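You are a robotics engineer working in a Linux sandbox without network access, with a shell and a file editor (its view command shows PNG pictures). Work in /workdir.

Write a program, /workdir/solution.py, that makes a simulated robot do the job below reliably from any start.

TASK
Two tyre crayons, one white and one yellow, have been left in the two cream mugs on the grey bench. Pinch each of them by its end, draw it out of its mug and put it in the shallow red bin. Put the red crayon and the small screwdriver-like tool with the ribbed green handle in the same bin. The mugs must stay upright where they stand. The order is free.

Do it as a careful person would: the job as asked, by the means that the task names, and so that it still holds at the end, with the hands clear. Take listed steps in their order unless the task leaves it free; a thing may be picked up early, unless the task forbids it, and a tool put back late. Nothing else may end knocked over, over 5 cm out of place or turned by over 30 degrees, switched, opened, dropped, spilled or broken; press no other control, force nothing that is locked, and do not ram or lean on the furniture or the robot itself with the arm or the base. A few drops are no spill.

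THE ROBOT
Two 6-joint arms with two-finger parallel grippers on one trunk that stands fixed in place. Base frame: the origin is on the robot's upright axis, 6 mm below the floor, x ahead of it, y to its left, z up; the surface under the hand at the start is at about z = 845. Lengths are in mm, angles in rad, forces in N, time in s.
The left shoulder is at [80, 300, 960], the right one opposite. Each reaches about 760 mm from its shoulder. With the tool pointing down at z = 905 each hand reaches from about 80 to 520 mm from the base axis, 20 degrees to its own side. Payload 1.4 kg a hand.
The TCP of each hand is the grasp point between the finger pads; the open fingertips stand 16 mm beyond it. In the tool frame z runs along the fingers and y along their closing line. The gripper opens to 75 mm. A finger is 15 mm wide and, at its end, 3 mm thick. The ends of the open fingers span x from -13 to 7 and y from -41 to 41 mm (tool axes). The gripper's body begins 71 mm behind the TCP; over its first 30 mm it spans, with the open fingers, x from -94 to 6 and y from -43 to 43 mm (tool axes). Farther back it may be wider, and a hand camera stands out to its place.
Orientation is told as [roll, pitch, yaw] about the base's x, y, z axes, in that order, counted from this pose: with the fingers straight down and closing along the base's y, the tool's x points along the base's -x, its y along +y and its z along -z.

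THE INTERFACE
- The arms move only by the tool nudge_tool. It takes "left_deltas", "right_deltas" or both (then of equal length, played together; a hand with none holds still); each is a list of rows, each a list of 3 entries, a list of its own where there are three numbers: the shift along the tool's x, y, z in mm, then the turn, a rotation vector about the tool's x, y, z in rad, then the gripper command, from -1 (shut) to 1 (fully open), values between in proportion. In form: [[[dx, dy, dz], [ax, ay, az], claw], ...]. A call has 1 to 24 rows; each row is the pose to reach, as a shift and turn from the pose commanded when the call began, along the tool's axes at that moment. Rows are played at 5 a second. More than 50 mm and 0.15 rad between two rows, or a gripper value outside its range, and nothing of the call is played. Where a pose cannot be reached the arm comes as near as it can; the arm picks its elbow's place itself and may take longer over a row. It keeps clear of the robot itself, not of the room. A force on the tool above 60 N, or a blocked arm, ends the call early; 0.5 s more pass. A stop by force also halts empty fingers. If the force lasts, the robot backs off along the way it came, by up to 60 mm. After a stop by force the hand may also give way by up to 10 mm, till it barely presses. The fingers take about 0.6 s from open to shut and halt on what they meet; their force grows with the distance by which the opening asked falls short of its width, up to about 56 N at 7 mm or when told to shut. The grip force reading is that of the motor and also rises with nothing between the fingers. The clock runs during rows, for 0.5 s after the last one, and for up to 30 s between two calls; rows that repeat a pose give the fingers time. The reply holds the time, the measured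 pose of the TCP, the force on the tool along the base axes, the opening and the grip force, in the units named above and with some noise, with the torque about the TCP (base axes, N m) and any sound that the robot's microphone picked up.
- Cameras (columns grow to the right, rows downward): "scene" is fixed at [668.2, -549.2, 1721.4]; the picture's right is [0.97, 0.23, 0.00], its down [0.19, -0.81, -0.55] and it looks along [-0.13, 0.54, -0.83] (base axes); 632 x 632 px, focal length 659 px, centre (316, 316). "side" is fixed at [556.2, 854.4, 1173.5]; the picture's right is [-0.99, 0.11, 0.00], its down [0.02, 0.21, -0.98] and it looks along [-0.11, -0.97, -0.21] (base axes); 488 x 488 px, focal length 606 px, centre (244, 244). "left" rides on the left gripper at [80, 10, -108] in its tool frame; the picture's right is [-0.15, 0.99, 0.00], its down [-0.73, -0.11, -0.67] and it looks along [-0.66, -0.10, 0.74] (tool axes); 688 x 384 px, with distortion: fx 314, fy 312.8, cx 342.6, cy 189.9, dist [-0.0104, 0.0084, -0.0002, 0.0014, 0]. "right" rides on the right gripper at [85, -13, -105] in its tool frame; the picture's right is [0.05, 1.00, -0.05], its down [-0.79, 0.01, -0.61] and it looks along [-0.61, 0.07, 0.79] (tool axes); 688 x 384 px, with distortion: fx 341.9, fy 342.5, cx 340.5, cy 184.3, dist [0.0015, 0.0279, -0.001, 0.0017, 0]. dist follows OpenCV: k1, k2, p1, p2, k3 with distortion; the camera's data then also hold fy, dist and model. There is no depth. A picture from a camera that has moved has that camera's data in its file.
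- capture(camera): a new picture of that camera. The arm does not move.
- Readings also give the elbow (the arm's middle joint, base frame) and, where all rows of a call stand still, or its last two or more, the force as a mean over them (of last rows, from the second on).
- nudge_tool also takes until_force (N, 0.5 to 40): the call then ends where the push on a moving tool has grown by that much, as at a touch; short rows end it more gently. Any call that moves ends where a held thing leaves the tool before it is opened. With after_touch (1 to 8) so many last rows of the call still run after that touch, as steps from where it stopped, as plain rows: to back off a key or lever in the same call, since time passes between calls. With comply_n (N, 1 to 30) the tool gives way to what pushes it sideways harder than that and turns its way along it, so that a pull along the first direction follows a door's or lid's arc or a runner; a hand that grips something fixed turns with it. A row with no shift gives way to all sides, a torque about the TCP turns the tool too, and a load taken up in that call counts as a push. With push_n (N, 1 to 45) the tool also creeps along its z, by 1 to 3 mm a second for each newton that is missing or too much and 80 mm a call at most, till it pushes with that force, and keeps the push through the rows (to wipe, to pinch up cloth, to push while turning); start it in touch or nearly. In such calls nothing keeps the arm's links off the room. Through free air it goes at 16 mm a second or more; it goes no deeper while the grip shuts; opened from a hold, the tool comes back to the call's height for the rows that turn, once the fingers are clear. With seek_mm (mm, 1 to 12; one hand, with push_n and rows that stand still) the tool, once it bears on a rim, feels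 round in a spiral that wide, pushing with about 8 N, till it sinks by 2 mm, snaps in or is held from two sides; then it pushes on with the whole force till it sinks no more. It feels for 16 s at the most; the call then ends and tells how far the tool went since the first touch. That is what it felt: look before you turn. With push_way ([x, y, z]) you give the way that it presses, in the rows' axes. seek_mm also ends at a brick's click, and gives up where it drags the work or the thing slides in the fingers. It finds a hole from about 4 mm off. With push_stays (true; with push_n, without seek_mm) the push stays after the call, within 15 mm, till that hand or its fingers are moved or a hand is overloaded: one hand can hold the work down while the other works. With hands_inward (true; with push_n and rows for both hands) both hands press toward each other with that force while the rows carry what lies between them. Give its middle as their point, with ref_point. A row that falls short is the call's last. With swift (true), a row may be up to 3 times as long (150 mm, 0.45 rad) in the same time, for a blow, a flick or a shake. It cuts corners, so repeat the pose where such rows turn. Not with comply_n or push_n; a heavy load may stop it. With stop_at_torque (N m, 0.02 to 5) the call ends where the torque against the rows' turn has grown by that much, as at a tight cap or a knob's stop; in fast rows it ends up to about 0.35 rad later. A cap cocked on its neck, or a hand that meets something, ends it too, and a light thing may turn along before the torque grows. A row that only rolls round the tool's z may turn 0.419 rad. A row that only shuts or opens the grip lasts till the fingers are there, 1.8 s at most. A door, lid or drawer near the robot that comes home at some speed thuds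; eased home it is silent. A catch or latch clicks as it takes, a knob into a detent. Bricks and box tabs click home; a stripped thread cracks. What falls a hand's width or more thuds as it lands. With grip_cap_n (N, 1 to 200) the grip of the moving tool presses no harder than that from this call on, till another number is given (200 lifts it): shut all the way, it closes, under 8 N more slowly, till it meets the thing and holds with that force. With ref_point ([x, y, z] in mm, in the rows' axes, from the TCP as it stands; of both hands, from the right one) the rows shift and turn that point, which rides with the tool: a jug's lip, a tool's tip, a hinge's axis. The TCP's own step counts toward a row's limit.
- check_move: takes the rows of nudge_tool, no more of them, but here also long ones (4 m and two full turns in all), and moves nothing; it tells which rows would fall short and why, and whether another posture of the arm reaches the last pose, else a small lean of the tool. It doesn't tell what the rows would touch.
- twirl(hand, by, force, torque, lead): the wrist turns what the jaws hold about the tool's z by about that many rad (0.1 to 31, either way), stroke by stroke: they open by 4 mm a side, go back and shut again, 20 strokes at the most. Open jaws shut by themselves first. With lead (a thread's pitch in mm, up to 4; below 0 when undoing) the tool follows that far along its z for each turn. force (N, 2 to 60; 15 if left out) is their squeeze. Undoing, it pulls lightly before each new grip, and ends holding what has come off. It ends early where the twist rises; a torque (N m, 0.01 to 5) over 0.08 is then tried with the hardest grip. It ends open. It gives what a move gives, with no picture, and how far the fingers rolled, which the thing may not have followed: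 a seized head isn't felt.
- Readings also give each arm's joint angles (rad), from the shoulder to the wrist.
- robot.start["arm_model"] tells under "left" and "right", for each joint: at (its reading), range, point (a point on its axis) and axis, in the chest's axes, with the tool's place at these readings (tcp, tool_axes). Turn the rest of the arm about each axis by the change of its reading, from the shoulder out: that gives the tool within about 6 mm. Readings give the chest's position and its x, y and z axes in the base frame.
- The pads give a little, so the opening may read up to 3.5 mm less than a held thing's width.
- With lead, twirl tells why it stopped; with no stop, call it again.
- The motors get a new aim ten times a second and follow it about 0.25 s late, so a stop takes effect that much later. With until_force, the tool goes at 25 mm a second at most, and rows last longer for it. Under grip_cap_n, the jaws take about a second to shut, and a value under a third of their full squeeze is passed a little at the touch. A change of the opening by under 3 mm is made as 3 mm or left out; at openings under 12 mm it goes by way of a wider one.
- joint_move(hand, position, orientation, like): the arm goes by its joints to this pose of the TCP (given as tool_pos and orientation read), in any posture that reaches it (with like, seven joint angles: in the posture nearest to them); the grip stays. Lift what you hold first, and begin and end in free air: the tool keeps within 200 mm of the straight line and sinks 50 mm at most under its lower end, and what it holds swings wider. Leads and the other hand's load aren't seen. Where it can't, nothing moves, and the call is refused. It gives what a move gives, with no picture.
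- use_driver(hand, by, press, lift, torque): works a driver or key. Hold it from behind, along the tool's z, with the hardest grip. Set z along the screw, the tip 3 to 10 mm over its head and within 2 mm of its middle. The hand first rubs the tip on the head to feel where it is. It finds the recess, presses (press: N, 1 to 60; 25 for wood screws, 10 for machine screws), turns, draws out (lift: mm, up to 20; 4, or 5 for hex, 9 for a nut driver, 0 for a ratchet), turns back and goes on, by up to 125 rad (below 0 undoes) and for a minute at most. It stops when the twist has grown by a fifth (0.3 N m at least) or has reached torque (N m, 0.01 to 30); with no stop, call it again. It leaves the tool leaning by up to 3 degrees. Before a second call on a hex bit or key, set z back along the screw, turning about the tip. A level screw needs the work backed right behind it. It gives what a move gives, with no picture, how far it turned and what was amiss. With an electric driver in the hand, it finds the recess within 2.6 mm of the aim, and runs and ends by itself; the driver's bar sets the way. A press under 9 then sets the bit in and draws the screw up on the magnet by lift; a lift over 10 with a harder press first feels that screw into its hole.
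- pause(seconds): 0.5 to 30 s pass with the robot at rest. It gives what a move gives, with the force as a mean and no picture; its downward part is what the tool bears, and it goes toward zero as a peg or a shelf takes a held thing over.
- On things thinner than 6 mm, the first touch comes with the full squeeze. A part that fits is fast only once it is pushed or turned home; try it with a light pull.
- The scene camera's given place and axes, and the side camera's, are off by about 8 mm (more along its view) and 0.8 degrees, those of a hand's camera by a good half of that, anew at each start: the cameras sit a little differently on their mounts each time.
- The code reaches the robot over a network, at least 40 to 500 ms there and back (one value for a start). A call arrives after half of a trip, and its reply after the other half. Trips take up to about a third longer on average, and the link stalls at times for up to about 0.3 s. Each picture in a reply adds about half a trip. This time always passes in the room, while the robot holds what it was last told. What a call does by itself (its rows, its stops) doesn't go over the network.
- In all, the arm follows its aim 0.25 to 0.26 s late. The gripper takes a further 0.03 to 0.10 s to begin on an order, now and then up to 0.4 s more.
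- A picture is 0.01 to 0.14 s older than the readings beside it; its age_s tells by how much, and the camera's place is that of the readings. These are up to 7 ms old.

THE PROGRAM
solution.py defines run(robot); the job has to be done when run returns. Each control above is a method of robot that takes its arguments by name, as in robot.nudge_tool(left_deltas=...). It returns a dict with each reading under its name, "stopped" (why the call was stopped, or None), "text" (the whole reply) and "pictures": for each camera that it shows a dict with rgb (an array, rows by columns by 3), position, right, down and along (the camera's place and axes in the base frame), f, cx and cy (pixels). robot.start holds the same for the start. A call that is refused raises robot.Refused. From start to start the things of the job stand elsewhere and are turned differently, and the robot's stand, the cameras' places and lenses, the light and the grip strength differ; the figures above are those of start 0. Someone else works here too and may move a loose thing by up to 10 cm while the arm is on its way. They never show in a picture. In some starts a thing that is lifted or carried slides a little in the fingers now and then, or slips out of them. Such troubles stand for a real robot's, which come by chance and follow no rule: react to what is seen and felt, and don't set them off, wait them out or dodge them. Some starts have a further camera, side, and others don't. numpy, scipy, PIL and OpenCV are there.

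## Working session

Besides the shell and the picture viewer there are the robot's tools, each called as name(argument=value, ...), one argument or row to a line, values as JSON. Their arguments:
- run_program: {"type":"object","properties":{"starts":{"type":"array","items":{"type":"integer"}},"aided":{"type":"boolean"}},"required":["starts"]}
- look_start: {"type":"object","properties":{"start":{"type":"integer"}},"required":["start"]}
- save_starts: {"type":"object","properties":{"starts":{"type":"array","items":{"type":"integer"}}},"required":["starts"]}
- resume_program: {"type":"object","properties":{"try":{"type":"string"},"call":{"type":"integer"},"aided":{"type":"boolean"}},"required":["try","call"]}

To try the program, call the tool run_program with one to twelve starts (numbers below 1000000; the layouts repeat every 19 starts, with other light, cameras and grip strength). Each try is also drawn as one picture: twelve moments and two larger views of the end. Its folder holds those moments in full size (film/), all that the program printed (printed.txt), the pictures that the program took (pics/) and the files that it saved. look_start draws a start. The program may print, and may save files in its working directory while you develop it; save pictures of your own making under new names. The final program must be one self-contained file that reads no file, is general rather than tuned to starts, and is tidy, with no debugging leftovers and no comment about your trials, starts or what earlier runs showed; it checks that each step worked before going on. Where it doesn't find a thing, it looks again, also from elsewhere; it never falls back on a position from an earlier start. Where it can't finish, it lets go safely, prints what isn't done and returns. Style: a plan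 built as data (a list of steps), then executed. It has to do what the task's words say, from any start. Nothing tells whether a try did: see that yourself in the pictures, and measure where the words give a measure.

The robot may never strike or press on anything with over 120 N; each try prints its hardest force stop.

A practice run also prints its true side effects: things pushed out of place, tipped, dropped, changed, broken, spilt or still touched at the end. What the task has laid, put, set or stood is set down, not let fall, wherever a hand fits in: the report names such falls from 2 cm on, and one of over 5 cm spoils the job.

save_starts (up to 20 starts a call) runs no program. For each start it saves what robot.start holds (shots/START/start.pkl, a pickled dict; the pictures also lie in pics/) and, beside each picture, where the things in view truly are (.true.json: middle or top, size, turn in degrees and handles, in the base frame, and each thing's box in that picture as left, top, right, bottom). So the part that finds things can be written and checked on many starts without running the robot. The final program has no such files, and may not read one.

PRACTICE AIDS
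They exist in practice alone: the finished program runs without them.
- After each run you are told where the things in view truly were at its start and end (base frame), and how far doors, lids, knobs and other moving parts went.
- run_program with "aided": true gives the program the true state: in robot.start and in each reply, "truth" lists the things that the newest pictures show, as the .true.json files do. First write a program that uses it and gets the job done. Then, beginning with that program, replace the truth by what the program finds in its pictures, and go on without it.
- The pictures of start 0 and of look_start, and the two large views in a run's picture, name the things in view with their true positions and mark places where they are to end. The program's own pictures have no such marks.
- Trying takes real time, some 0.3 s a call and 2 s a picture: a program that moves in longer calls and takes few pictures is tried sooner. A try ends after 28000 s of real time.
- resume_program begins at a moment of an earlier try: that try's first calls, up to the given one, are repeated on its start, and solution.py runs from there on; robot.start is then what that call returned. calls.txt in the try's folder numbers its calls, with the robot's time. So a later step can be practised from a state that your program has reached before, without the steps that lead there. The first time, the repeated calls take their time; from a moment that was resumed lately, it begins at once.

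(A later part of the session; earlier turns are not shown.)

```bash
cd /workdir && cat dev/src/45_find.py dev/src/60_plan.py
```

```text
# ------------------------------------------------------------------------------ finding

def hollowness(picture, where):
    """From 0 to 1, how much the top of a mug there looks open: darker than its lip, and cream."""
    inside, lip = (np.median(sample(picture.tones, picture.project(apply(inverse(picture.pose) @ where, ring))), 0)
                   for ring in (MUG.mouth * [0.5, 0.5, 1], MUG.mouth))
    return ramp(lip[0] - inside[0], -0.05, 0.1) * ramp(inside[2] + inside[1] / 2, 0.02, 0.08)


def candidates(world, picture, thing):
    """Places on the bench where the picture shows such a thing: (merit, pose), best first."""
    shape, to_camera = thing.shape, inverse(picture.pose)
    others = [other for other in world.known() if thing not in (other, other.carrier)]
    free = picture.unhidden.copy()
    for other in others:
        free &= ~picture.silhouette(other.shape, to_camera @ world.solid(other), 2)
    level = world.bench() + shape.rest + shape.middle[2]
    cells = grid(*(np.arange(*ends, 40) for ends in WORK_AREA), [level])
    shifts = grid(np.arange(-20, 21, 4), np.arange(-20, 21, 4), [0])
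    pixels = picture.project(apply(to_camera, cells[:, None] + shifts))
    cover = (likeness(sample(picture.tones, pixels), thing.colours.split()[0]) * sample(free, pixels)).mean(1)
    order = np.argsort(-cover)[:300 if shape is MUG else 16]
    results = []
    for cell in cells[order[cover[order] > (0.05 if shape.rest else 0.6)]]:
        span = max(1.8, 3 * picture.focal[0] / norm(spot(to_camera, cell)))
        for yaw in [0] if shape is MUG else np.radians(np.arange(0, 360, 7.5)):
            where = pose(turn(Z, yaw), cell) @ shift(-shape.middle)
            points, outward = picture.outline(shape, to_camera @ where)
            points, outward = (values[::len(values) // 50 + 1] for values in (points, outward))
            pixels = picture.project(apply(to_camera, apply(where, points) + shifts[:, None]))
            merits = picture.evidence(pixels, outward, thing.colours, span)
            if thing.colours not in ("cream", "white"):
                merits *= 1 - likeness(sample(picture.tones, pixels + 2.5 * span * outward), thing.colours)
            merits = np.where(sample(free, pixels), merits, 0.25).mean(1)
            where = shift(shifts[merits.argmax()]) @ where
            results.append((merits.max() * (hollowness(picture, where) if shape is MUG else 1), where))
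    distinct = []
    for merit, where in sorted(results, key=lambda result: -result[0]):
        if merit > 0.55 and all(norm(spot(where - kept, shape.middle)) > 60 for _, kept in distinct):
            distinct.append((merit, where))
    return distinct[:3]


def discover(world, picture, thing):
    """Searches the newest picture of a camera for the thing; tells whether it was found."""
    belief = world.belief
    before = thing.carrier, thing.base, thing.views, belief.mean.copy(), belief.covariance.copy()
    for _, where in candidates(world, picture, thing):
        world.put(thing, None, where, world.FREE)
        if world.match(picture, thing, 0.6):
            world.note(picture, thing)
            return True
    thing.carrier, thing.base, thing.views, belief.mean, belief.covariance = before
    return False


def check_ends(world, thing):
    """Turns the bin or a lying rod end for end if its pictures speak for that."""
    flip = turn_about(thing.shape.middle, Z, np.pi)
    changes = [pose()] + [shift(step * X) @ flip for step in ((4, 10, 16) if thing.shape is CRAYON else (0,))]
    merits = np.zeros(len(changes))
    for (picture, placing), (index, change) in itertools.product(thing.views.items(), enumerate(changes)):
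        camera = world.pose(thing) @ inverse(placing)
        _, pixels, outward, _ = world.visible(picture, thing, camera, world.solid(thing) @ change)
        if len(pixels):
            merits[index] += (picture.evidence(pixels, outward, thing.colours) - 0.5).sum()
    if merits.argmax():
        world.correct(thing, changes[merits.argmax()])


def hidden_by_mug(points, eye):
    """Whether a mug at the origin hides the points from an eye above them."""
    ray = eye - points
    a, b = (ray[..., :2]**2).sum(-1), (ray * points)[..., :2].sum(-1)
    square = b**2 - a * ((points[..., :2]**2).sum(-1) - (MUG.lip - 1)**2)
    first, second = ((-b + sign * np.sqrt(np.abs(square))) / a for sign in (-1, 1))
    crossing = np.where(first > 0, first, second)
    return (square > 0) & (crossing > 0) & (points[..., 2] + crossing * ray[..., 2] < MUG.height + 1)


def tube_merits(views, poses, centres, radii, colours, pointed=False):
    """How well a tube at a mug fits the mug's pictures, for each pose in the mug's frame."""
    tangents = unit(np.gradient(centres, axis=0)) @ np.swapaxes(poses[:, :3, :3], 1, 2)
    centres, merits = apply(poses, centres), np.zeros(len(poses))
    for picture, placing in views.items():
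        eye = inverse(placing)[:3, 3]
        zoom = picture.focal[0] / norm(eye - MUG.height * Z)
        sideways = radii[:, None] * unit(np.cross(tangents, eye - centres))
        borders = [(centres + sideways, centres, 1), (centres - sideways, centres, 1)]
        if pointed:
            borders.append(((centres + 2 * tangents)[:, -1:], centres[:, -1:], 4))
        for points, inner, weight in borders:
            pixels = picture.project(apply(placing, points))
            outward = unit(pixels - picture.project(apply(placing, inner)))
            shown = sample(picture.unhidden, pixels) * ~hidden_by_mug(points, eye)
            evidence = picture.evidence(pixels, outward, colours, max(1.8, 1.5 * zoom))
            merits += weight * zoom * ((evidence - 0.35) * shown).sum(1)
    return merits


def find_handle(world, mug):
    turns = pose(turn(Z, np.radians(np.arange(0, 360, 3))))
    merits = tube_merits(mug.views, turns, MUG.handle, np.full(len(MUG.handle), 5.8), "cream")
    world.correct(mug, turns[merits.argmax()])


def standing_poses():
    """The ways in which a crayon can stand in a mug: upright, or leaning on its lip."""
    feet = grid(np.arange(-28, 29, 2), np.arange(-28, 29, 2), [MUG.floor])
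    upright = pose(frame(Z, Y), feet[norm(feet[:, :2]) < 29])
    ways = grid(np.radians(np.arange(0, 360, 4)), np.arange(-28, 21, 4), np.arange(-18, 19, 6))
    heading, x, y = ways[norm(ways[:, 1:]) < 29].T
    feet = np.stack([x, y, MUG.floor + 2.4 - 0.075 * x], -1)
    reach = MUG.lip * X + (MUG.height - MUG.wall) * Z - feet
    clear = (CRAYON.radius(norm(reach)) + MUG.wall) / norm(reach)
    axes = unit(unit(reach) + clear[:, None] * unit(np.cross(reach, Y)))
    leaning = pose(turn(Z, heading)) @ pose(frame(axes, unit(np.cross(Z, axes))), feet)
    return np.concatenate([upright, leaning])


def find_in_mug(mug, colours):
    """The best merit and pose for a crayon of that colour in the mug."""
    poses, places = standing_poses(), np.array([50, 58, 66, 74, 80, 86, 91, 96, 101, 105, 109, 113])
    merits = tube_merits(mug.views, poses, places[:, None] * X, CRAYON.radius(places), colours, True)
    return merits.max(), poses[merits.argmax()], merits, poses


def bare_parts(picture):
    """Where the picture shows bench or wall: large, even and without colour."""
    even = ndimage.gaussian_gradient_magnitude(picture.tones[..., 0], 1.5) < 0.022
    parts, _ = ndimage.label(ndimage.binary_opening(even & (likeness(picture.tones, "grey") > 0.5), iterations=3))
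    return (parts > 0) & (np.bincount(parts.ravel())[parts] > 3000)


def map_clutter(world, pictures):
    """A grid of distances to whatever else stands on the bench, carved out of the pictures."""
    ranges = [np.arange(*ends, CELL) for ends in (*WORK_AREA, (0, 360))]
    cells = grid(*ranges).reshape(*map(len, ranges), 3) + (world.bench() + CELL / 2) * Z
    empty, foreign = np.zeros((2,) + cells.shape[:3])
    for picture in pictures:
        to_camera, shown, bare = inverse(world.camera(picture)), picture.unhidden.copy(), bare_parts(picture)
        for thing in world.known():
            shown &= ~picture.silhouette(thing.shape, to_camera @ world.solid(thing), 2)
        pixels = picture.project(apply(to_camera, cells))
        empty += sample(shown & bare, pixels)
        foreign += sample(shown & ~bare, pixels)
    filled = np.logical_and.accumulate((foreign > 1) & (empty == 0), axis=2) & (ranges[2] < 240)
    filled &= ndimage.binary_opening(filled[..., 3], iterations=2)[..., None]
    filled &= world.distance(cells[:, :, :1], world.known()) > 25
    filled &= cells[..., 0] > min([world.middle(thing)[0] for thing in world.known()], default=0) - 50
    return ndimage.distance_transform_edt(~filled) * CELL - CELL / 2 if filled.any() else None


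# ------------------------------------------------------------------------ choosing poses

def minimise(cost, *bounds):
    """About the lowest cost within the bounds and its parameters, by narrowing trials."""
    random, (low, high) = np.random.default_rng(0), np.transpose(bounds)
    trials = random.uniform(low, high, (800 * len(bounds), len(bounds)))
    for spread in (0.1, 0.07, 0.05, 0.035, 0.025, 0.015, 0.01):
        best = trials[np.argsort(cost(trials))[:int(6 + 300 * spread)]]
        near = random.choice(best, 400) + random.normal(0, spread, (400, len(bounds))) * (high - low)
        trials = np.vstack([best, np.clip(near, low, high)])
    costs = cost(trials)
    return costs.min(), trials[costs.argmin()]


def hand_balls(arm, width):
    """Centres and radii of balls that cover fingers, gripper body and camera, in the tool frame."""
    finger = Fingers(width).corners(np.array([16.0, 12, 7, 2, -4, -10, -17, -24, -32, -41, -50, -62]))
    fingers = np.vstack([finger, finger * [1, -1, 1]])
    groups = [(fingers, 0.08 * (16 - fingers[:, 2])),
              (grid([-8, -44, -80], [-44, -15, 15, 44], [-76]), 20),
              (grid([-44], [0], [-115, -170]), 40),
              (np.linspace(arm.camera, [0, 0, -135], 4), 25)]
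    return (np.vstack([centres for centres, _ in groups]),
            np.concatenate([np.broadcast_to(radii, len(centres)) for centres, radii in groups]))


def arm_balls(world, hand, postures, width):
    """The same for hand and forearm at the given postures, in the base frame."""
    arm = world.arms[hand]
    centres, radii = hand_balls(arm, width)
    forearm = np.linspace(X, Y, 5) @ arm.joints(postures)
    return (np.concatenate([apply(world.tool(hand, postures), centres), forearm], -2),
            np.append(radii, [55] * 5))


def clutter_gaps(world, centres):
    if world.clutter is None:
        return np.full(centres.shape[:-1], 99.0)
    cells = np.round((centres - [WORK_AREA[0][0], WORK_AREA[1][0], world.bench()]) / CELL).astype(int)
    inside = np.clip(cells, 0, np.array(world.clutter.shape) - 1)
    return world.clutter[tuple(np.moveaxis(inside, -1, 0))] + CELL * norm(cells - inside)


def awkwardness(world, hand, tools, width, rod, floor=0.0, worth=True):
    """The cost of tool poses for being near the joints' limits or near anything but the rod."""
    postures = world.posture(hand, tools)
    slack = world.arms[hand].slack(postures)
    worth = worth & (slack > -0.15)
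    costs = 15 * lack(slack, 0.15) + 1500 * lack(slack, 0.01) + 400 * ~worth
    if worth.any():
        centres, radii = arm_balls(world, hand, postures[worth], width)
        others = [thing for thing in world.known() if thing is not rod]
        gap = (world.distance(centres, others) - radii).min(1)
        height = (centres[..., 2] - radii).min(1) - world.bench() - floor
        costs[worth] += (np.minimum(lack(gap, 5)**2 + 6 * lack(height, 2.5)**2, 300) + 0.25 * lack(gap, 12)
                         + 0.3 * lack((clutter_gaps(world, centres) - radii).min(1), 15))
    return costs


def way_up(world, hand, tool, lift, pivot=None):
    """Tool poses along a lift, pitched up about the pivot no more than the arm's reach needs."""
    arm = world.arms[hand]
    pivot = tool[:3, 3] if pivot is None else pivot
    axis, angles = unit(np.cross(tool[:3, 3] - arm.base, Z)), np.linspace(-0.5, 1.5, 101)
    slack = arm.slack(world.posture(hand, shift(lift) @ turn_about(pivot, axis, angles) @ tool))
    angle, shares = angles[np.argmin(lack(slack, 0.05) + 0.01 * np.abs(angles))], np.linspace(0, 1, 9)
    return shift(shares[:, None] * lift) @ turn_about(pivot, axis, shares * angle) @ tool


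def way_across(world, hand, goal):
    """Postures from the present one to the goal, rising on the way as far as needed."""
    arm, other = world.arms[hand], world.arms[HANDS[hand == "left"]]
    shares = np.linspace(0, 1, 25)[1:, None]
    hump = np.sin(np.pi * shares).clip(0)**0.6 * [0, -1, 0, 0, 0, 0]
    rises = np.arange(0, 0.6, 0.05)
    ways = arm.posture + (goal - arm.posture) * (3 - 2 * shares) * shares**2 + rises[:, None, None] * hump
    centres, radii = arm_balls(world, hand, ways, arm.width)
    for thing in world.known():
        if thing.carrier == hand:
            beads, sizes = thing.shape.beads()
            held = apply(world.tool(hand, ways) @ inverse(world.tool(hand)) @ world.pose(thing), beads)
            centres, radii = np.concatenate([centres, held], -2), np.append(radii, sizes)
    parked = apply(other.forward(other.posture), grid([-20], [0], [-30, -100, -170]))
    gaps = np.min([world.distance(centres, [thing for thing in world.known() if thing.carrier != hand]),
                   centres[..., 2] - world.bench(), clutter_gaps(world, centres),
                   norm(centres[..., None, :] - parked).min(-1) - 70], 0)
    costs = (lack((gaps - radii).min(-1), 25)**2).mean(1) + 30 * rises + 1e4 * lack(arm.slack(ways).min(1), -0.03)
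    return ways[costs.argmin()]


@dataclass
class Pinch:
    cost: float
    hand: str
    grip: np.ndarray    # the tool's pose in the rod's frame
    cover: float        # how long a piece of the rod's thick part lies between the pads


def pad_weights(shape, in_hand):
    """Places along a rod, and how well each lies between the pads."""
    places = np.arange(0.5, shape.length)
    x, _, z = np.moveaxis(apply(in_hand, places[:, None] * X), -1, 0)
    inset = np.min([Fingers.edge - x, Fingers.places[-1] - z, z + 9,
                    0.73 * (x - np.interp(z, Fingers.places, Fingers.slant))], 0)
    return places, ramp(inset, -1, 4)


def choose_pinch(world, rod, hands, width):
    """The best way to pinch the rod where it is: by its end in a mug, or else near its middle."""
    shape, where, standing = rod.shape, world.pose(rod), rod.carrier in world.mugs
    middle = 0.55 * shape.body

    def grips(trials):
        place, spin, slant, depth = np.moveaxis(trials, -1, 0)
        rotation = turn(X, spin) @ turn(Y, -np.pi / 2 - slant)
        return pose(rotation, place[..., None] * X) @ shift(-depth[..., None] * Z + X)

    def covers(grip):
        places, weights = pad_weights(shape, inverse(grip))
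        return weights @ (places < shape.body), weights @ (places >= shape.body)

    def cost(trials):
        tools, (thick, thin) = where @ grips(trials), covers(grips(trials))
        place, _, slant, depth = trials.T
        if standing:
            costs = 1.5 * lack(thick + 0.3 * thin, 20) + 12 * np.abs(slant - 1.1)
        else:
            costs = 0.02 * (place - middle)**2 + 2.5 * lack(-depth, -9) + 4 * (slant - np.pi / 2)**2
        costs = costs + 15 * tools[:, 2, 1]**2 + 200 * lack(-tools[:, 2, 2], 0.2)
        return costs + awkwardness(world, hand, tools, width, rod, worth=tools[:, 2, 2] < 0)

    bounds = ([(80, 112), (-3.5, 3.5), (-0.3, 1.5), (2, 12)] if standing else
              [(middle - 30, middle + 25), (-3.5, 3.5), (0.5, 2.65), (6, 15)])
    options = []
    for hand in hands:
        value, best = minimise(cost, *bounds)
        options.append(Pinch(value, hand, grips(best), covers(grips(best))[0]))
        options[-1].p = best  #DEV
    return min(options, key=lambda option: option.cost)


@dataclass
class Laying:
    cost: float
    tools: np.ndarray   # tool poses in the bin's frame, from the first touch to letting go
    rod: np.ndarray     # the rod's pose there when it is let go
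    swing: float        # how far the rod turns between the pads meanwhile


def choose_laying(world, rod, hand, in_hand):
    """The best way to lay the rod flat in the bin: one end touches, then the other follows."""
    shape, where = rod.shape, world.pose(world.bin)
    in_hand = pose(frame(in_hand[:3, 0], unit(Y - in_hand[:3, 0] * in_hand[1, 0])), in_hand[:3, 3])
    places, weights = pad_weights(shape, in_hand)
    pinched = X * np.average(places, weights=weights + 1e-9)
    upside_down = np.pi * (in_hand[2, 2] > 0)
    beads, radii = shape.beads()
    laid = [thing for thing in world.known() if thing.carrier is world.bin]

    def poses(trials, share):
        x, y, yaw, bank, pitch, kept, height = np.moveaxis(trials, -1, 0)
        slope = np.clip(pitch, -kept, kept)
        final = pose(turn(Z, yaw) @ turn(Y, slope) @ turn(X, bank + upside_down)) @ shift(-shape.length / 2 * X)
        lowest = (apply(final, beads)[..., 2] - radii).min(-1)
        final = shift(np.stack([x, y, BIN.floor + height - lowest], -1)) @ final
        foot, swing = np.where((pitch > 0)[..., None], beads[-1], beads[0]), (pitch - slope) * np.cos(upside_down)
        first, now = (final @ turn_about(foot, Y, angle) for angle in (swing, (1 - share) * swing))
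        return shift(spot(now - first, pinched)) @ first @ inverse(in_hand), now, np.abs(swing), norm(foot - pinched)

    def cost(trials):
        first, (last, final, swing, lever) = poses(trials, 0)[0], poses(trials, 1)
        points = apply(final, beads)
        room = (BIN.room(apply(inverse(world.scale(world.bin)), points)) - radii).min(1)
        apart = (world.distance(apply(where, points), laid) - radii).min(1)
        fall = spot(final, 1.1 * shape.middle)[:, 2] - BIN.floor - shape.rest
        costs = (0.5 * fall + 0.2 * lack(-fall, -8)**2 + 0.6 * lack(room, 8)**2 + 2 * lack(apart, 2.5)**2
                 + (3 * (swing > 0) + 14 * swing) * (1 + lack(lever, 28)) + 3 * trials[:, 3]**2
                 + 0.08 * (BIN.width - points[..., 1].min(1)) + 300 * lack(-last[:, 2, 2], 0.25))
        worth = costs < np.percentile(costs, 30) + 60
        return costs + np.maximum(
            awkwardness(world, hand, where @ first, 2 * shape.rest, rod, BIN.floor, worth),
            awkwardness(world, hand, where @ last, 2 * shape.rest + RELEASE, rod, BIN.floor, worth))

    value, best = minimise(cost, (-25, 25), (-38, 38), (-2.2, 4.1), (-0.95, 0.95), (-1, 1), (0.05, 0.3), (0, 16))
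    tools, rods, swing, _ = poses(best, np.linspace(0, 1, 9))
    result = Laying(value, tools, rods[-1], swing)
    result.p = best  #DEV
    return result
```

```bash
cd /workdir && cat dev/exp5.py dev/replay.py dev/t4.py dev/t5.py dev/t6.py; ls runs; ls /tmp/w_*.pkl; cat dev/exp6.py
```

```text
import pickle
LOG=[]
class Rec:
    """development only: records every call"""
    def __init__(s,robot): s.r=robot;s.start=robot.start;s.Refused=robot.Refused;LOG.append(('start',None,robot.start))
    def __getattr__(s,k):
        def f(**kw):
            r=getattr(s.r,k)(**kw);LOG.append((k,kw,r));return r
        return f
def run(robot):
    np.set_printoptions(precision=2,suppress=True,linewidth=170)
    robot=Rec(robot)
    try: main(robot)
    finally: pickle.dump(LOG,open('log.pkl','wb'))
def main(robot):
    arms={h:Arm(robot,h) for h in HANDS}
    def go(a,q,**kw):
        q=np.array(q,float);a.follow(np.linspace(a.posture,q,12)[1:],**kw)
    for h,a in arms.items():
        go(a,a.backward(shift(90*Z)@a.forward(a.posture)));go(a,a.REST);a.anchor();robot.capture(camera=h)
    tr=robot.capture(camera='scene')['truth']
    mugs=sorted([t for t in tr if t['name']=='mug'],key=lambda t:-t['centre'][1])
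    for (h,a),m in zip(arms.items(),mugs):
        s=np.array([-1,1,1,1,-1,-1]) if h=='left' else 1
        for q in([.45,-.25,1.65,1.3,0,0],[-.05,.05,1.35,1.42,0,-.3],[.6,.5,.85,1.4,0,.5]):
            go(a,s*np.array(q),opening=3);robot.capture(camera=h)
        c=np.array(m['centre'])-19*turn(Z,np.radians(m['yaw']))[:,0];c[2]=m['foot_top_z'][1]
        az=np.arctan2(*(c-a.base)[1::-1])
        for up,back,t0 in((130,110,0),(65,25,.7)):
            for t in np.arange(t0,1.5,.05):
                q=a.backward(pose(turn(Z,az)@turn(Y,-t)@TOOL_DOWN,c+up*Z-back*turn(Z,az)[:,0]))
                if a.slack(q)>0: break
            go(a,q,opening=40);robot.capture(camera=h)
        T=a.forward(q)
        go(a,a.posture-[0,.15,0,0,0,0]);go(a,a.REST)
import sys,pickle,glob,json,time,os
os.environ['OMP_NUM_THREADS']=os.environ['OPENBLAS_NUM_THREADS']='1'
sys.path.insert(0,'/workdir/dev')
from mont import mont
src=''.join(open(f).read() for f in sorted(glob.glob('/workdir/dev/src/*.py')))
open('/tmp/sol_%d.py'%os.getpid(),'w').write(src)
exec(compile(src,'/tmp/sol_%d.py'%os.getpid(),'exec'))
cv2.setNumThreads(1)
np.set_printoptions(precision=2,suppress=True,linewidth=190)
SETS=[d for d in sorted(glob.glob('/workdir/runs/00[789]_*'),key=lambda d:d[-2:]) if d[-11:] not in('008_start20','008_start27')]
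class Fake:
    def __init__(s,d):
        s.L=pickle.load(open(d+'/log.pkl','rb'));s.start=s.L[0][2];s.shots=[];last=s.start
        for k,kw,r in s.L[1:]:
            if k=='capture': s.shots.append((kw['camera'],r,last))
            else: last=r
        s.arms={h:Arm(s,h) for h in HANDS};s.w=World(s,s.arms)
    def capture(s,camera): return s.cur
    def look(s,i): return s.w.fit(s.take(i))
    def take(s,i):
        c,s.cur,last=s.shots[i]
        for a in s.arms.values(): a.read(last)
        return s.w.capture(c)
    def truth(s):
        seen={}
        for r in [s.start]+[x[1] for x in s.shots[:3]]:
            for t in r['truth']:
                if not any(k[0]==t['name'] and norm(np.array(k[1])-t['centre'])<8 for k in seen): seen[(t['name'],tuple(t['centre']))]=t
        return true_poses(seen.values())
def true_poses(tr):
    o={};mugs=[];cr=[]
    for t in tr:
        R=turn(Z,np.radians(t.get('yaw',0)));c=np.array(t['centre'],float)
        if t['name']=='mug': c=c-R[:,0]*19;c[2]=t['foot_top_z'][0];mugs.append(pose(R,c))
        if t['name']=='parts bin': c[2]=t['foot_top_z'][0];o['red bin']=pose(R,c);o['binsize']=t['size']
        if t['name']=='valve core driver': o['green tool']=pose(R,c-60*R[:,0])
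        if t['name']=='tyre crayon':
            if t['foot_top_z'][1]-t['foot_top_z'][0]<30: o['red crayon']=pose(R,c-57.5*R[:,0])
            else: cr.append(t)
    mugs.sort(key=lambda T:-T[1,3]);cr.sort(key=lambda t:-t['centre'][1])
    if len(mugs)==2: o['left mug'],o['right mug']=mugs
    o['crayons']=cr;o['all']=list(tr)
    return o
def draw(w,p,k=1,things=None):
    im=cv2.resize(np.clip(p.rgb[...,::-1],0,255).astype(np.uint8),None,fx=k,fy=k,interpolation=cv2.INTER_CUBIC)
    ts=things or w.known()
    for t in ts:
        for u in w.visible(p,t,p.pose,w.solid(t))[1]: cv2.circle(im,tuple(np.round((u+.5)*k-.5).astype(int)),1,(0,255,0) if p in t.views or t.name=='f' else (255,0,255),-1)
    return im
from replay import *
from multiprocessing import Pool
def survey(d,log=None):
    f=Fake(d);w=f.w;f.take(0);f.take(1);f.ps=[];f.out=out=[]
    for i in (2,3,4,5,8,9,10,6,7,11,12):
        p=f.look(i);f.ps.append(p)
        for t in w.things[:5]:
            if t.base is None and discover(w,p,t) and i!=2: out.append('%s found in %d'%(t.name,i))
            if t.base is not None and t.shape is not MUG:
                b=t.base;check_ends(w,t)
                if b is not t.base: out.append('%s flip %d'%(t.name,i))
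            if t.base is not None and p not in t.views and w.visible(p,t,p.pose,w.solid(t))[3]>.6: out.append('%s miss %d'%(t.name,i))
    w.mugs.sort(key=lambda m:-w.pose(m)[1,3]);w.mugs[0].name,w.mugs[1].name='left mug','right mug'
    return f
def one(d):
    t0=time.process_time();f=survey(d);w=f.w;tr=f.truth()
    A=np.array([spot(w.pose(t),t.shape.middle) for t in w.known()]);B=np.array([spot(tr[t.name],t.shape.middle) for t in w.known()])
    R=Rotation.align_vectors(B-B.mean(0),A-A.mean(0))[0]
    e=norm(R.apply(A-A.mean(0))-B+B.mean(0));yaw=[int(round(np.degrees(Rotation.from_matrix(w.pose(t)[:3,:3].T@tr[t.name][:3,:3]).as_rotvec()[2]))) for t in w.known() if t.shape is not MUG]
    if e.max()>5 or max(np.abs(yaw))>2: print(d[-2:],'%.1fs'%(time.process_time()-t0),(B-A).mean(0).round(0),e.round(1),yaw,np.array([w.belief.get((t,'size'))[0]*100 for t in w.known()]).round(1),'%.1f'%(tr['binsize'][0]/1.53-100),f.out,flush=True)
    mont([draw(w,p)[:384] for p in f.ps[1:]],3,'/tmp/o_%s.png'%d[-2:])
    ims=[];o=''
    for m,c,col in zip(w.mugs,tr['crayons'],('white','yellow')):
        find_handle(w,m);o+=' | h%4d'%np.degrees(Rotation.from_matrix(w.pose(m)[:3,:3].T@tr[m.name][:3,:3]).as_rotvec()[2])
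        t0=time.process_time();b,T,ms,Ps=find_in_mug(m,col);dt=time.process_time()-t0;b2=find_in_mug(m,'white' if col=='yellow' else 'yellow')[0]
        far=norm(spot(Ps-T,100*X))>14
        o+=' %s %.0f (2nd %.0f, other %.0f) lean %d'%(col,b,ms[far].max(),b2,np.degrees(np.arccos(T[2,0])))+' e'+str((spot(tr[m.name]@T,54*X)-c['centre'])[:2].round(0))+' top %.0f'%(spot(tr[m.name]@T,115*X)[2]-c['foot_top_z'][1])
        for p,pl in list(m.views.items()):
          if p in (f.ps[7:9] if col=='white' else f.ps[10:11]):
            c0=p.project(spot(pl,95*Z));k=110/(55*p.focal[0]/spot(pl,95*Z)[2]);A=np.c_[-k*np.eye(2),110+k*c0]
            im=cv2.warpAffine(np.clip(p.rgb[...,::-1]*1.2,0,255).astype(np.uint8),A,(220,190),flags=cv2.INTER_CUBIC)
            P=apply(T,p.outline(CRAYON,pl@T)[0])
            for u in p.project(apply(pl,P[~hidden_by_mug(P,inverse(pl)[:3,3])])): cv2.circle(im,tuple((A@[*u,1]).round().astype(int)),1,(0,0,255),-1)
            cv2.putText(im,d[-2:],(2,12),0,.4,(0,255,255));ims.append(im)
    print('    ',d[-2:],o,'%.1fs'%dt,flush=True)
    return ims
if __name__=='__main__':
    mont(sum(Pool(2).map(one,SETS,1),[]),9,'/workdir/dev/a.png',scale=.9)
from t4 import *
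def one(d):
    f=survey(d);w=f.w;tr=f.truth();t0=time.process_time();D=map_clutter(w,f.ps[:7]);dt=time.process_time()-t0
    H=(D<0).sum(2)*10;im=cv2.applyColorMap(np.clip(H*1.2,0,255).astype(np.uint8),cv2.COLORMAP_TURBO);im=cv2.resize(im,None,fx=3.5,fy=3.5,interpolation=0)
    off=(w.pose(w.bin)-tr['red bin'])[:3,3]
    seen={(t['name'],tuple(t['centre'])) for x in f.shots for t in x[1]['truth']}
    for n,c in seen:
        r={'oil filter':39,'funnel':55,'brake disc':140,'mug':40,'oil can':40,'motor oil bottle':45,'parts bin':60}.get(n,6);c=c+off
        cv2.circle(im,(int((c[1]+625)*.35),int((c[0]-215)*.35)),int(r*.35),(255,255,255) if n not in('mug','parts bin') else (0,255,0))
    cv2.putText(im,d[-2:],(2,12),0,.4,(0,255,255))
    w.clutter=D
    for m,col in zip(w.mugs,('white','yellow')):
        find_handle(w,m);w.put(w.rods[col+' crayon'],m,w.pose(m)@find_in_mug(m,col)[1],[1,1,1,0,.02,.02])
    for t in w.things: t.views={}
    w.robot=None
    for a in w.arms.values(): a.robot=None;a.posture=a.REST.copy()
    pickle.dump(w,open('/tmp/w_%s.pkl'%d[-2:],'wb'))
    return im
if __name__=='__main__':
    mont(Pool(2).map(one,SETS,1),5,'/workdir/dev/a.png',scale=.7)
from replay import *
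from multiprocessing import Pool
def gap(w,h,T,wd,rod):
    c,r=arm_balls(w,h,w.posture(h,T),wd);return (w.distance(c,[t for t in w.known() if t is not rod])-r).min()
def one(d):
    w=pickle.load(open('/tmp/w_%s.pkl'%d[-2:],'rb'));o=[]
    for n in('white crayon','yellow crayon','green tool','red crayon'):
        rod=w.rods[n];t0=time.process_time();wd=2*rod.shape.rest+11
        g=choose_pinch(w,rod,HANDS,wd);T=w.pose(rod)@g.grip;t1=time.process_time()
        s='%s %s %s c%3.0f cov%3.0f s%4.0f b%4.0f d%3.0f bank%3.0f tilt%3.0f gap%3.0f lean%3.0f'%(d[-2:],n[0],g.hand[0],g.cost,g.cover,g.p[0],g.p[2]*57,g.p[3],57*np.arcsin(abs(T[2,1])),57*np.arccos(-T[2,2]),gap(w,g.hand,T,wd,rod),57*np.arccos(w.pose(rod)[2,0]))
        l=choose_laying(w,rod,g.hand,inverse(g.grip));B=w.pose(w.bin)
        s+=' | c%3.0f xy%4.0f%4.0f yaw%4.0f bank%4.0f sw%3.0f fall%3.0f gap%3.0f %.0f+%.0fs'%(l.cost,*l.p[:2],l.p[2]*57,l.p[3]*57,l.swing*57,spot(l.rod,rod.shape.middle*1.1)[2]-3-rod.shape.rest,gap(w,g.hand,B@l.tools[-1],wd-3,rod),t1-t0,time.process_time()-t1)
        c=spot(l.rod,rod.shape.middle);w.put(rod,w.bin,B@pose(turn(Z,l.p[2]),[c[0],c[1],3+rod.shape.rest])@shift(-rod.shape.middle),w.FREE);o.append(s)
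    return '\n'.join(o)
if __name__=='__main__': print('\n'.join(Pool(2).map(one,SETS,1)))
002_start0
003_start13
003_start4
003_start7
004_start0
007_start6
008_start19
008_start20
008_start21
008_start22
008_start23
008_start24
008_start26
008_start27
009_start20
009_start27
009_start28
009_start29
009_start30
009_start31
009_start32
009_start33
009_start34
009_start35
009_start36
009_start37
010_start27
010_start31
/tmp/w_19.pkl
/tmp/w_20.pkl
/tmp/w_21.pkl
/tmp/w_22.pkl
/tmp/w_23.pkl
/tmp/w_24.pkl
/tmp/w_26.pkl
/tmp/w_27.pkl
/tmp/w_28.pkl
/tmp/w_29.pkl
/tmp/w_30.pkl
/tmp/w_31.pkl
/tmp/w_32.pkl
/tmp/w_33.pkl
/tmp/w_34.pkl
/tmp/w_35.pkl
/tmp/w_36.pkl
/tmp/w_37.pkl
/tmp/w_t6.pkl
import pickle
def run(robot):
    D=[]
    arms={h:Arm(robot,h) for h in HANDS}
    def go(a,q,**kw):
        q=np.array(q,float);a.follow(np.linspace(a.posture,q,12)[1:],**kw)
    for h,a in arms.items():
        go(a,a.backward(shift(90*Z)@a.forward(a.posture)));go(a,a.REST);a.anchor()
        for q in ([0,.2,1.4,1.3,0,0],[.1*(1 if h=='right' else -1),.95,.65,.5,0,0]):
            go(a,q);q=np.array(q);rec=[]
            for s in np.r_[np.arange(0,-10,-1),np.arange(-10,10),np.arange(10,-10,-2),np.arange(-10,11,4),np.arange(6,-11,-4)]:
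                a.play([q+s*np.array([.0015,.0025,.0015,.002,.002,.002])]);rec.append((a.aim,a.posture))
            D.append(np.array(rec))
        go(a,a.REST)
    pickle.dump(D,open('d.pkl','wb'))
```

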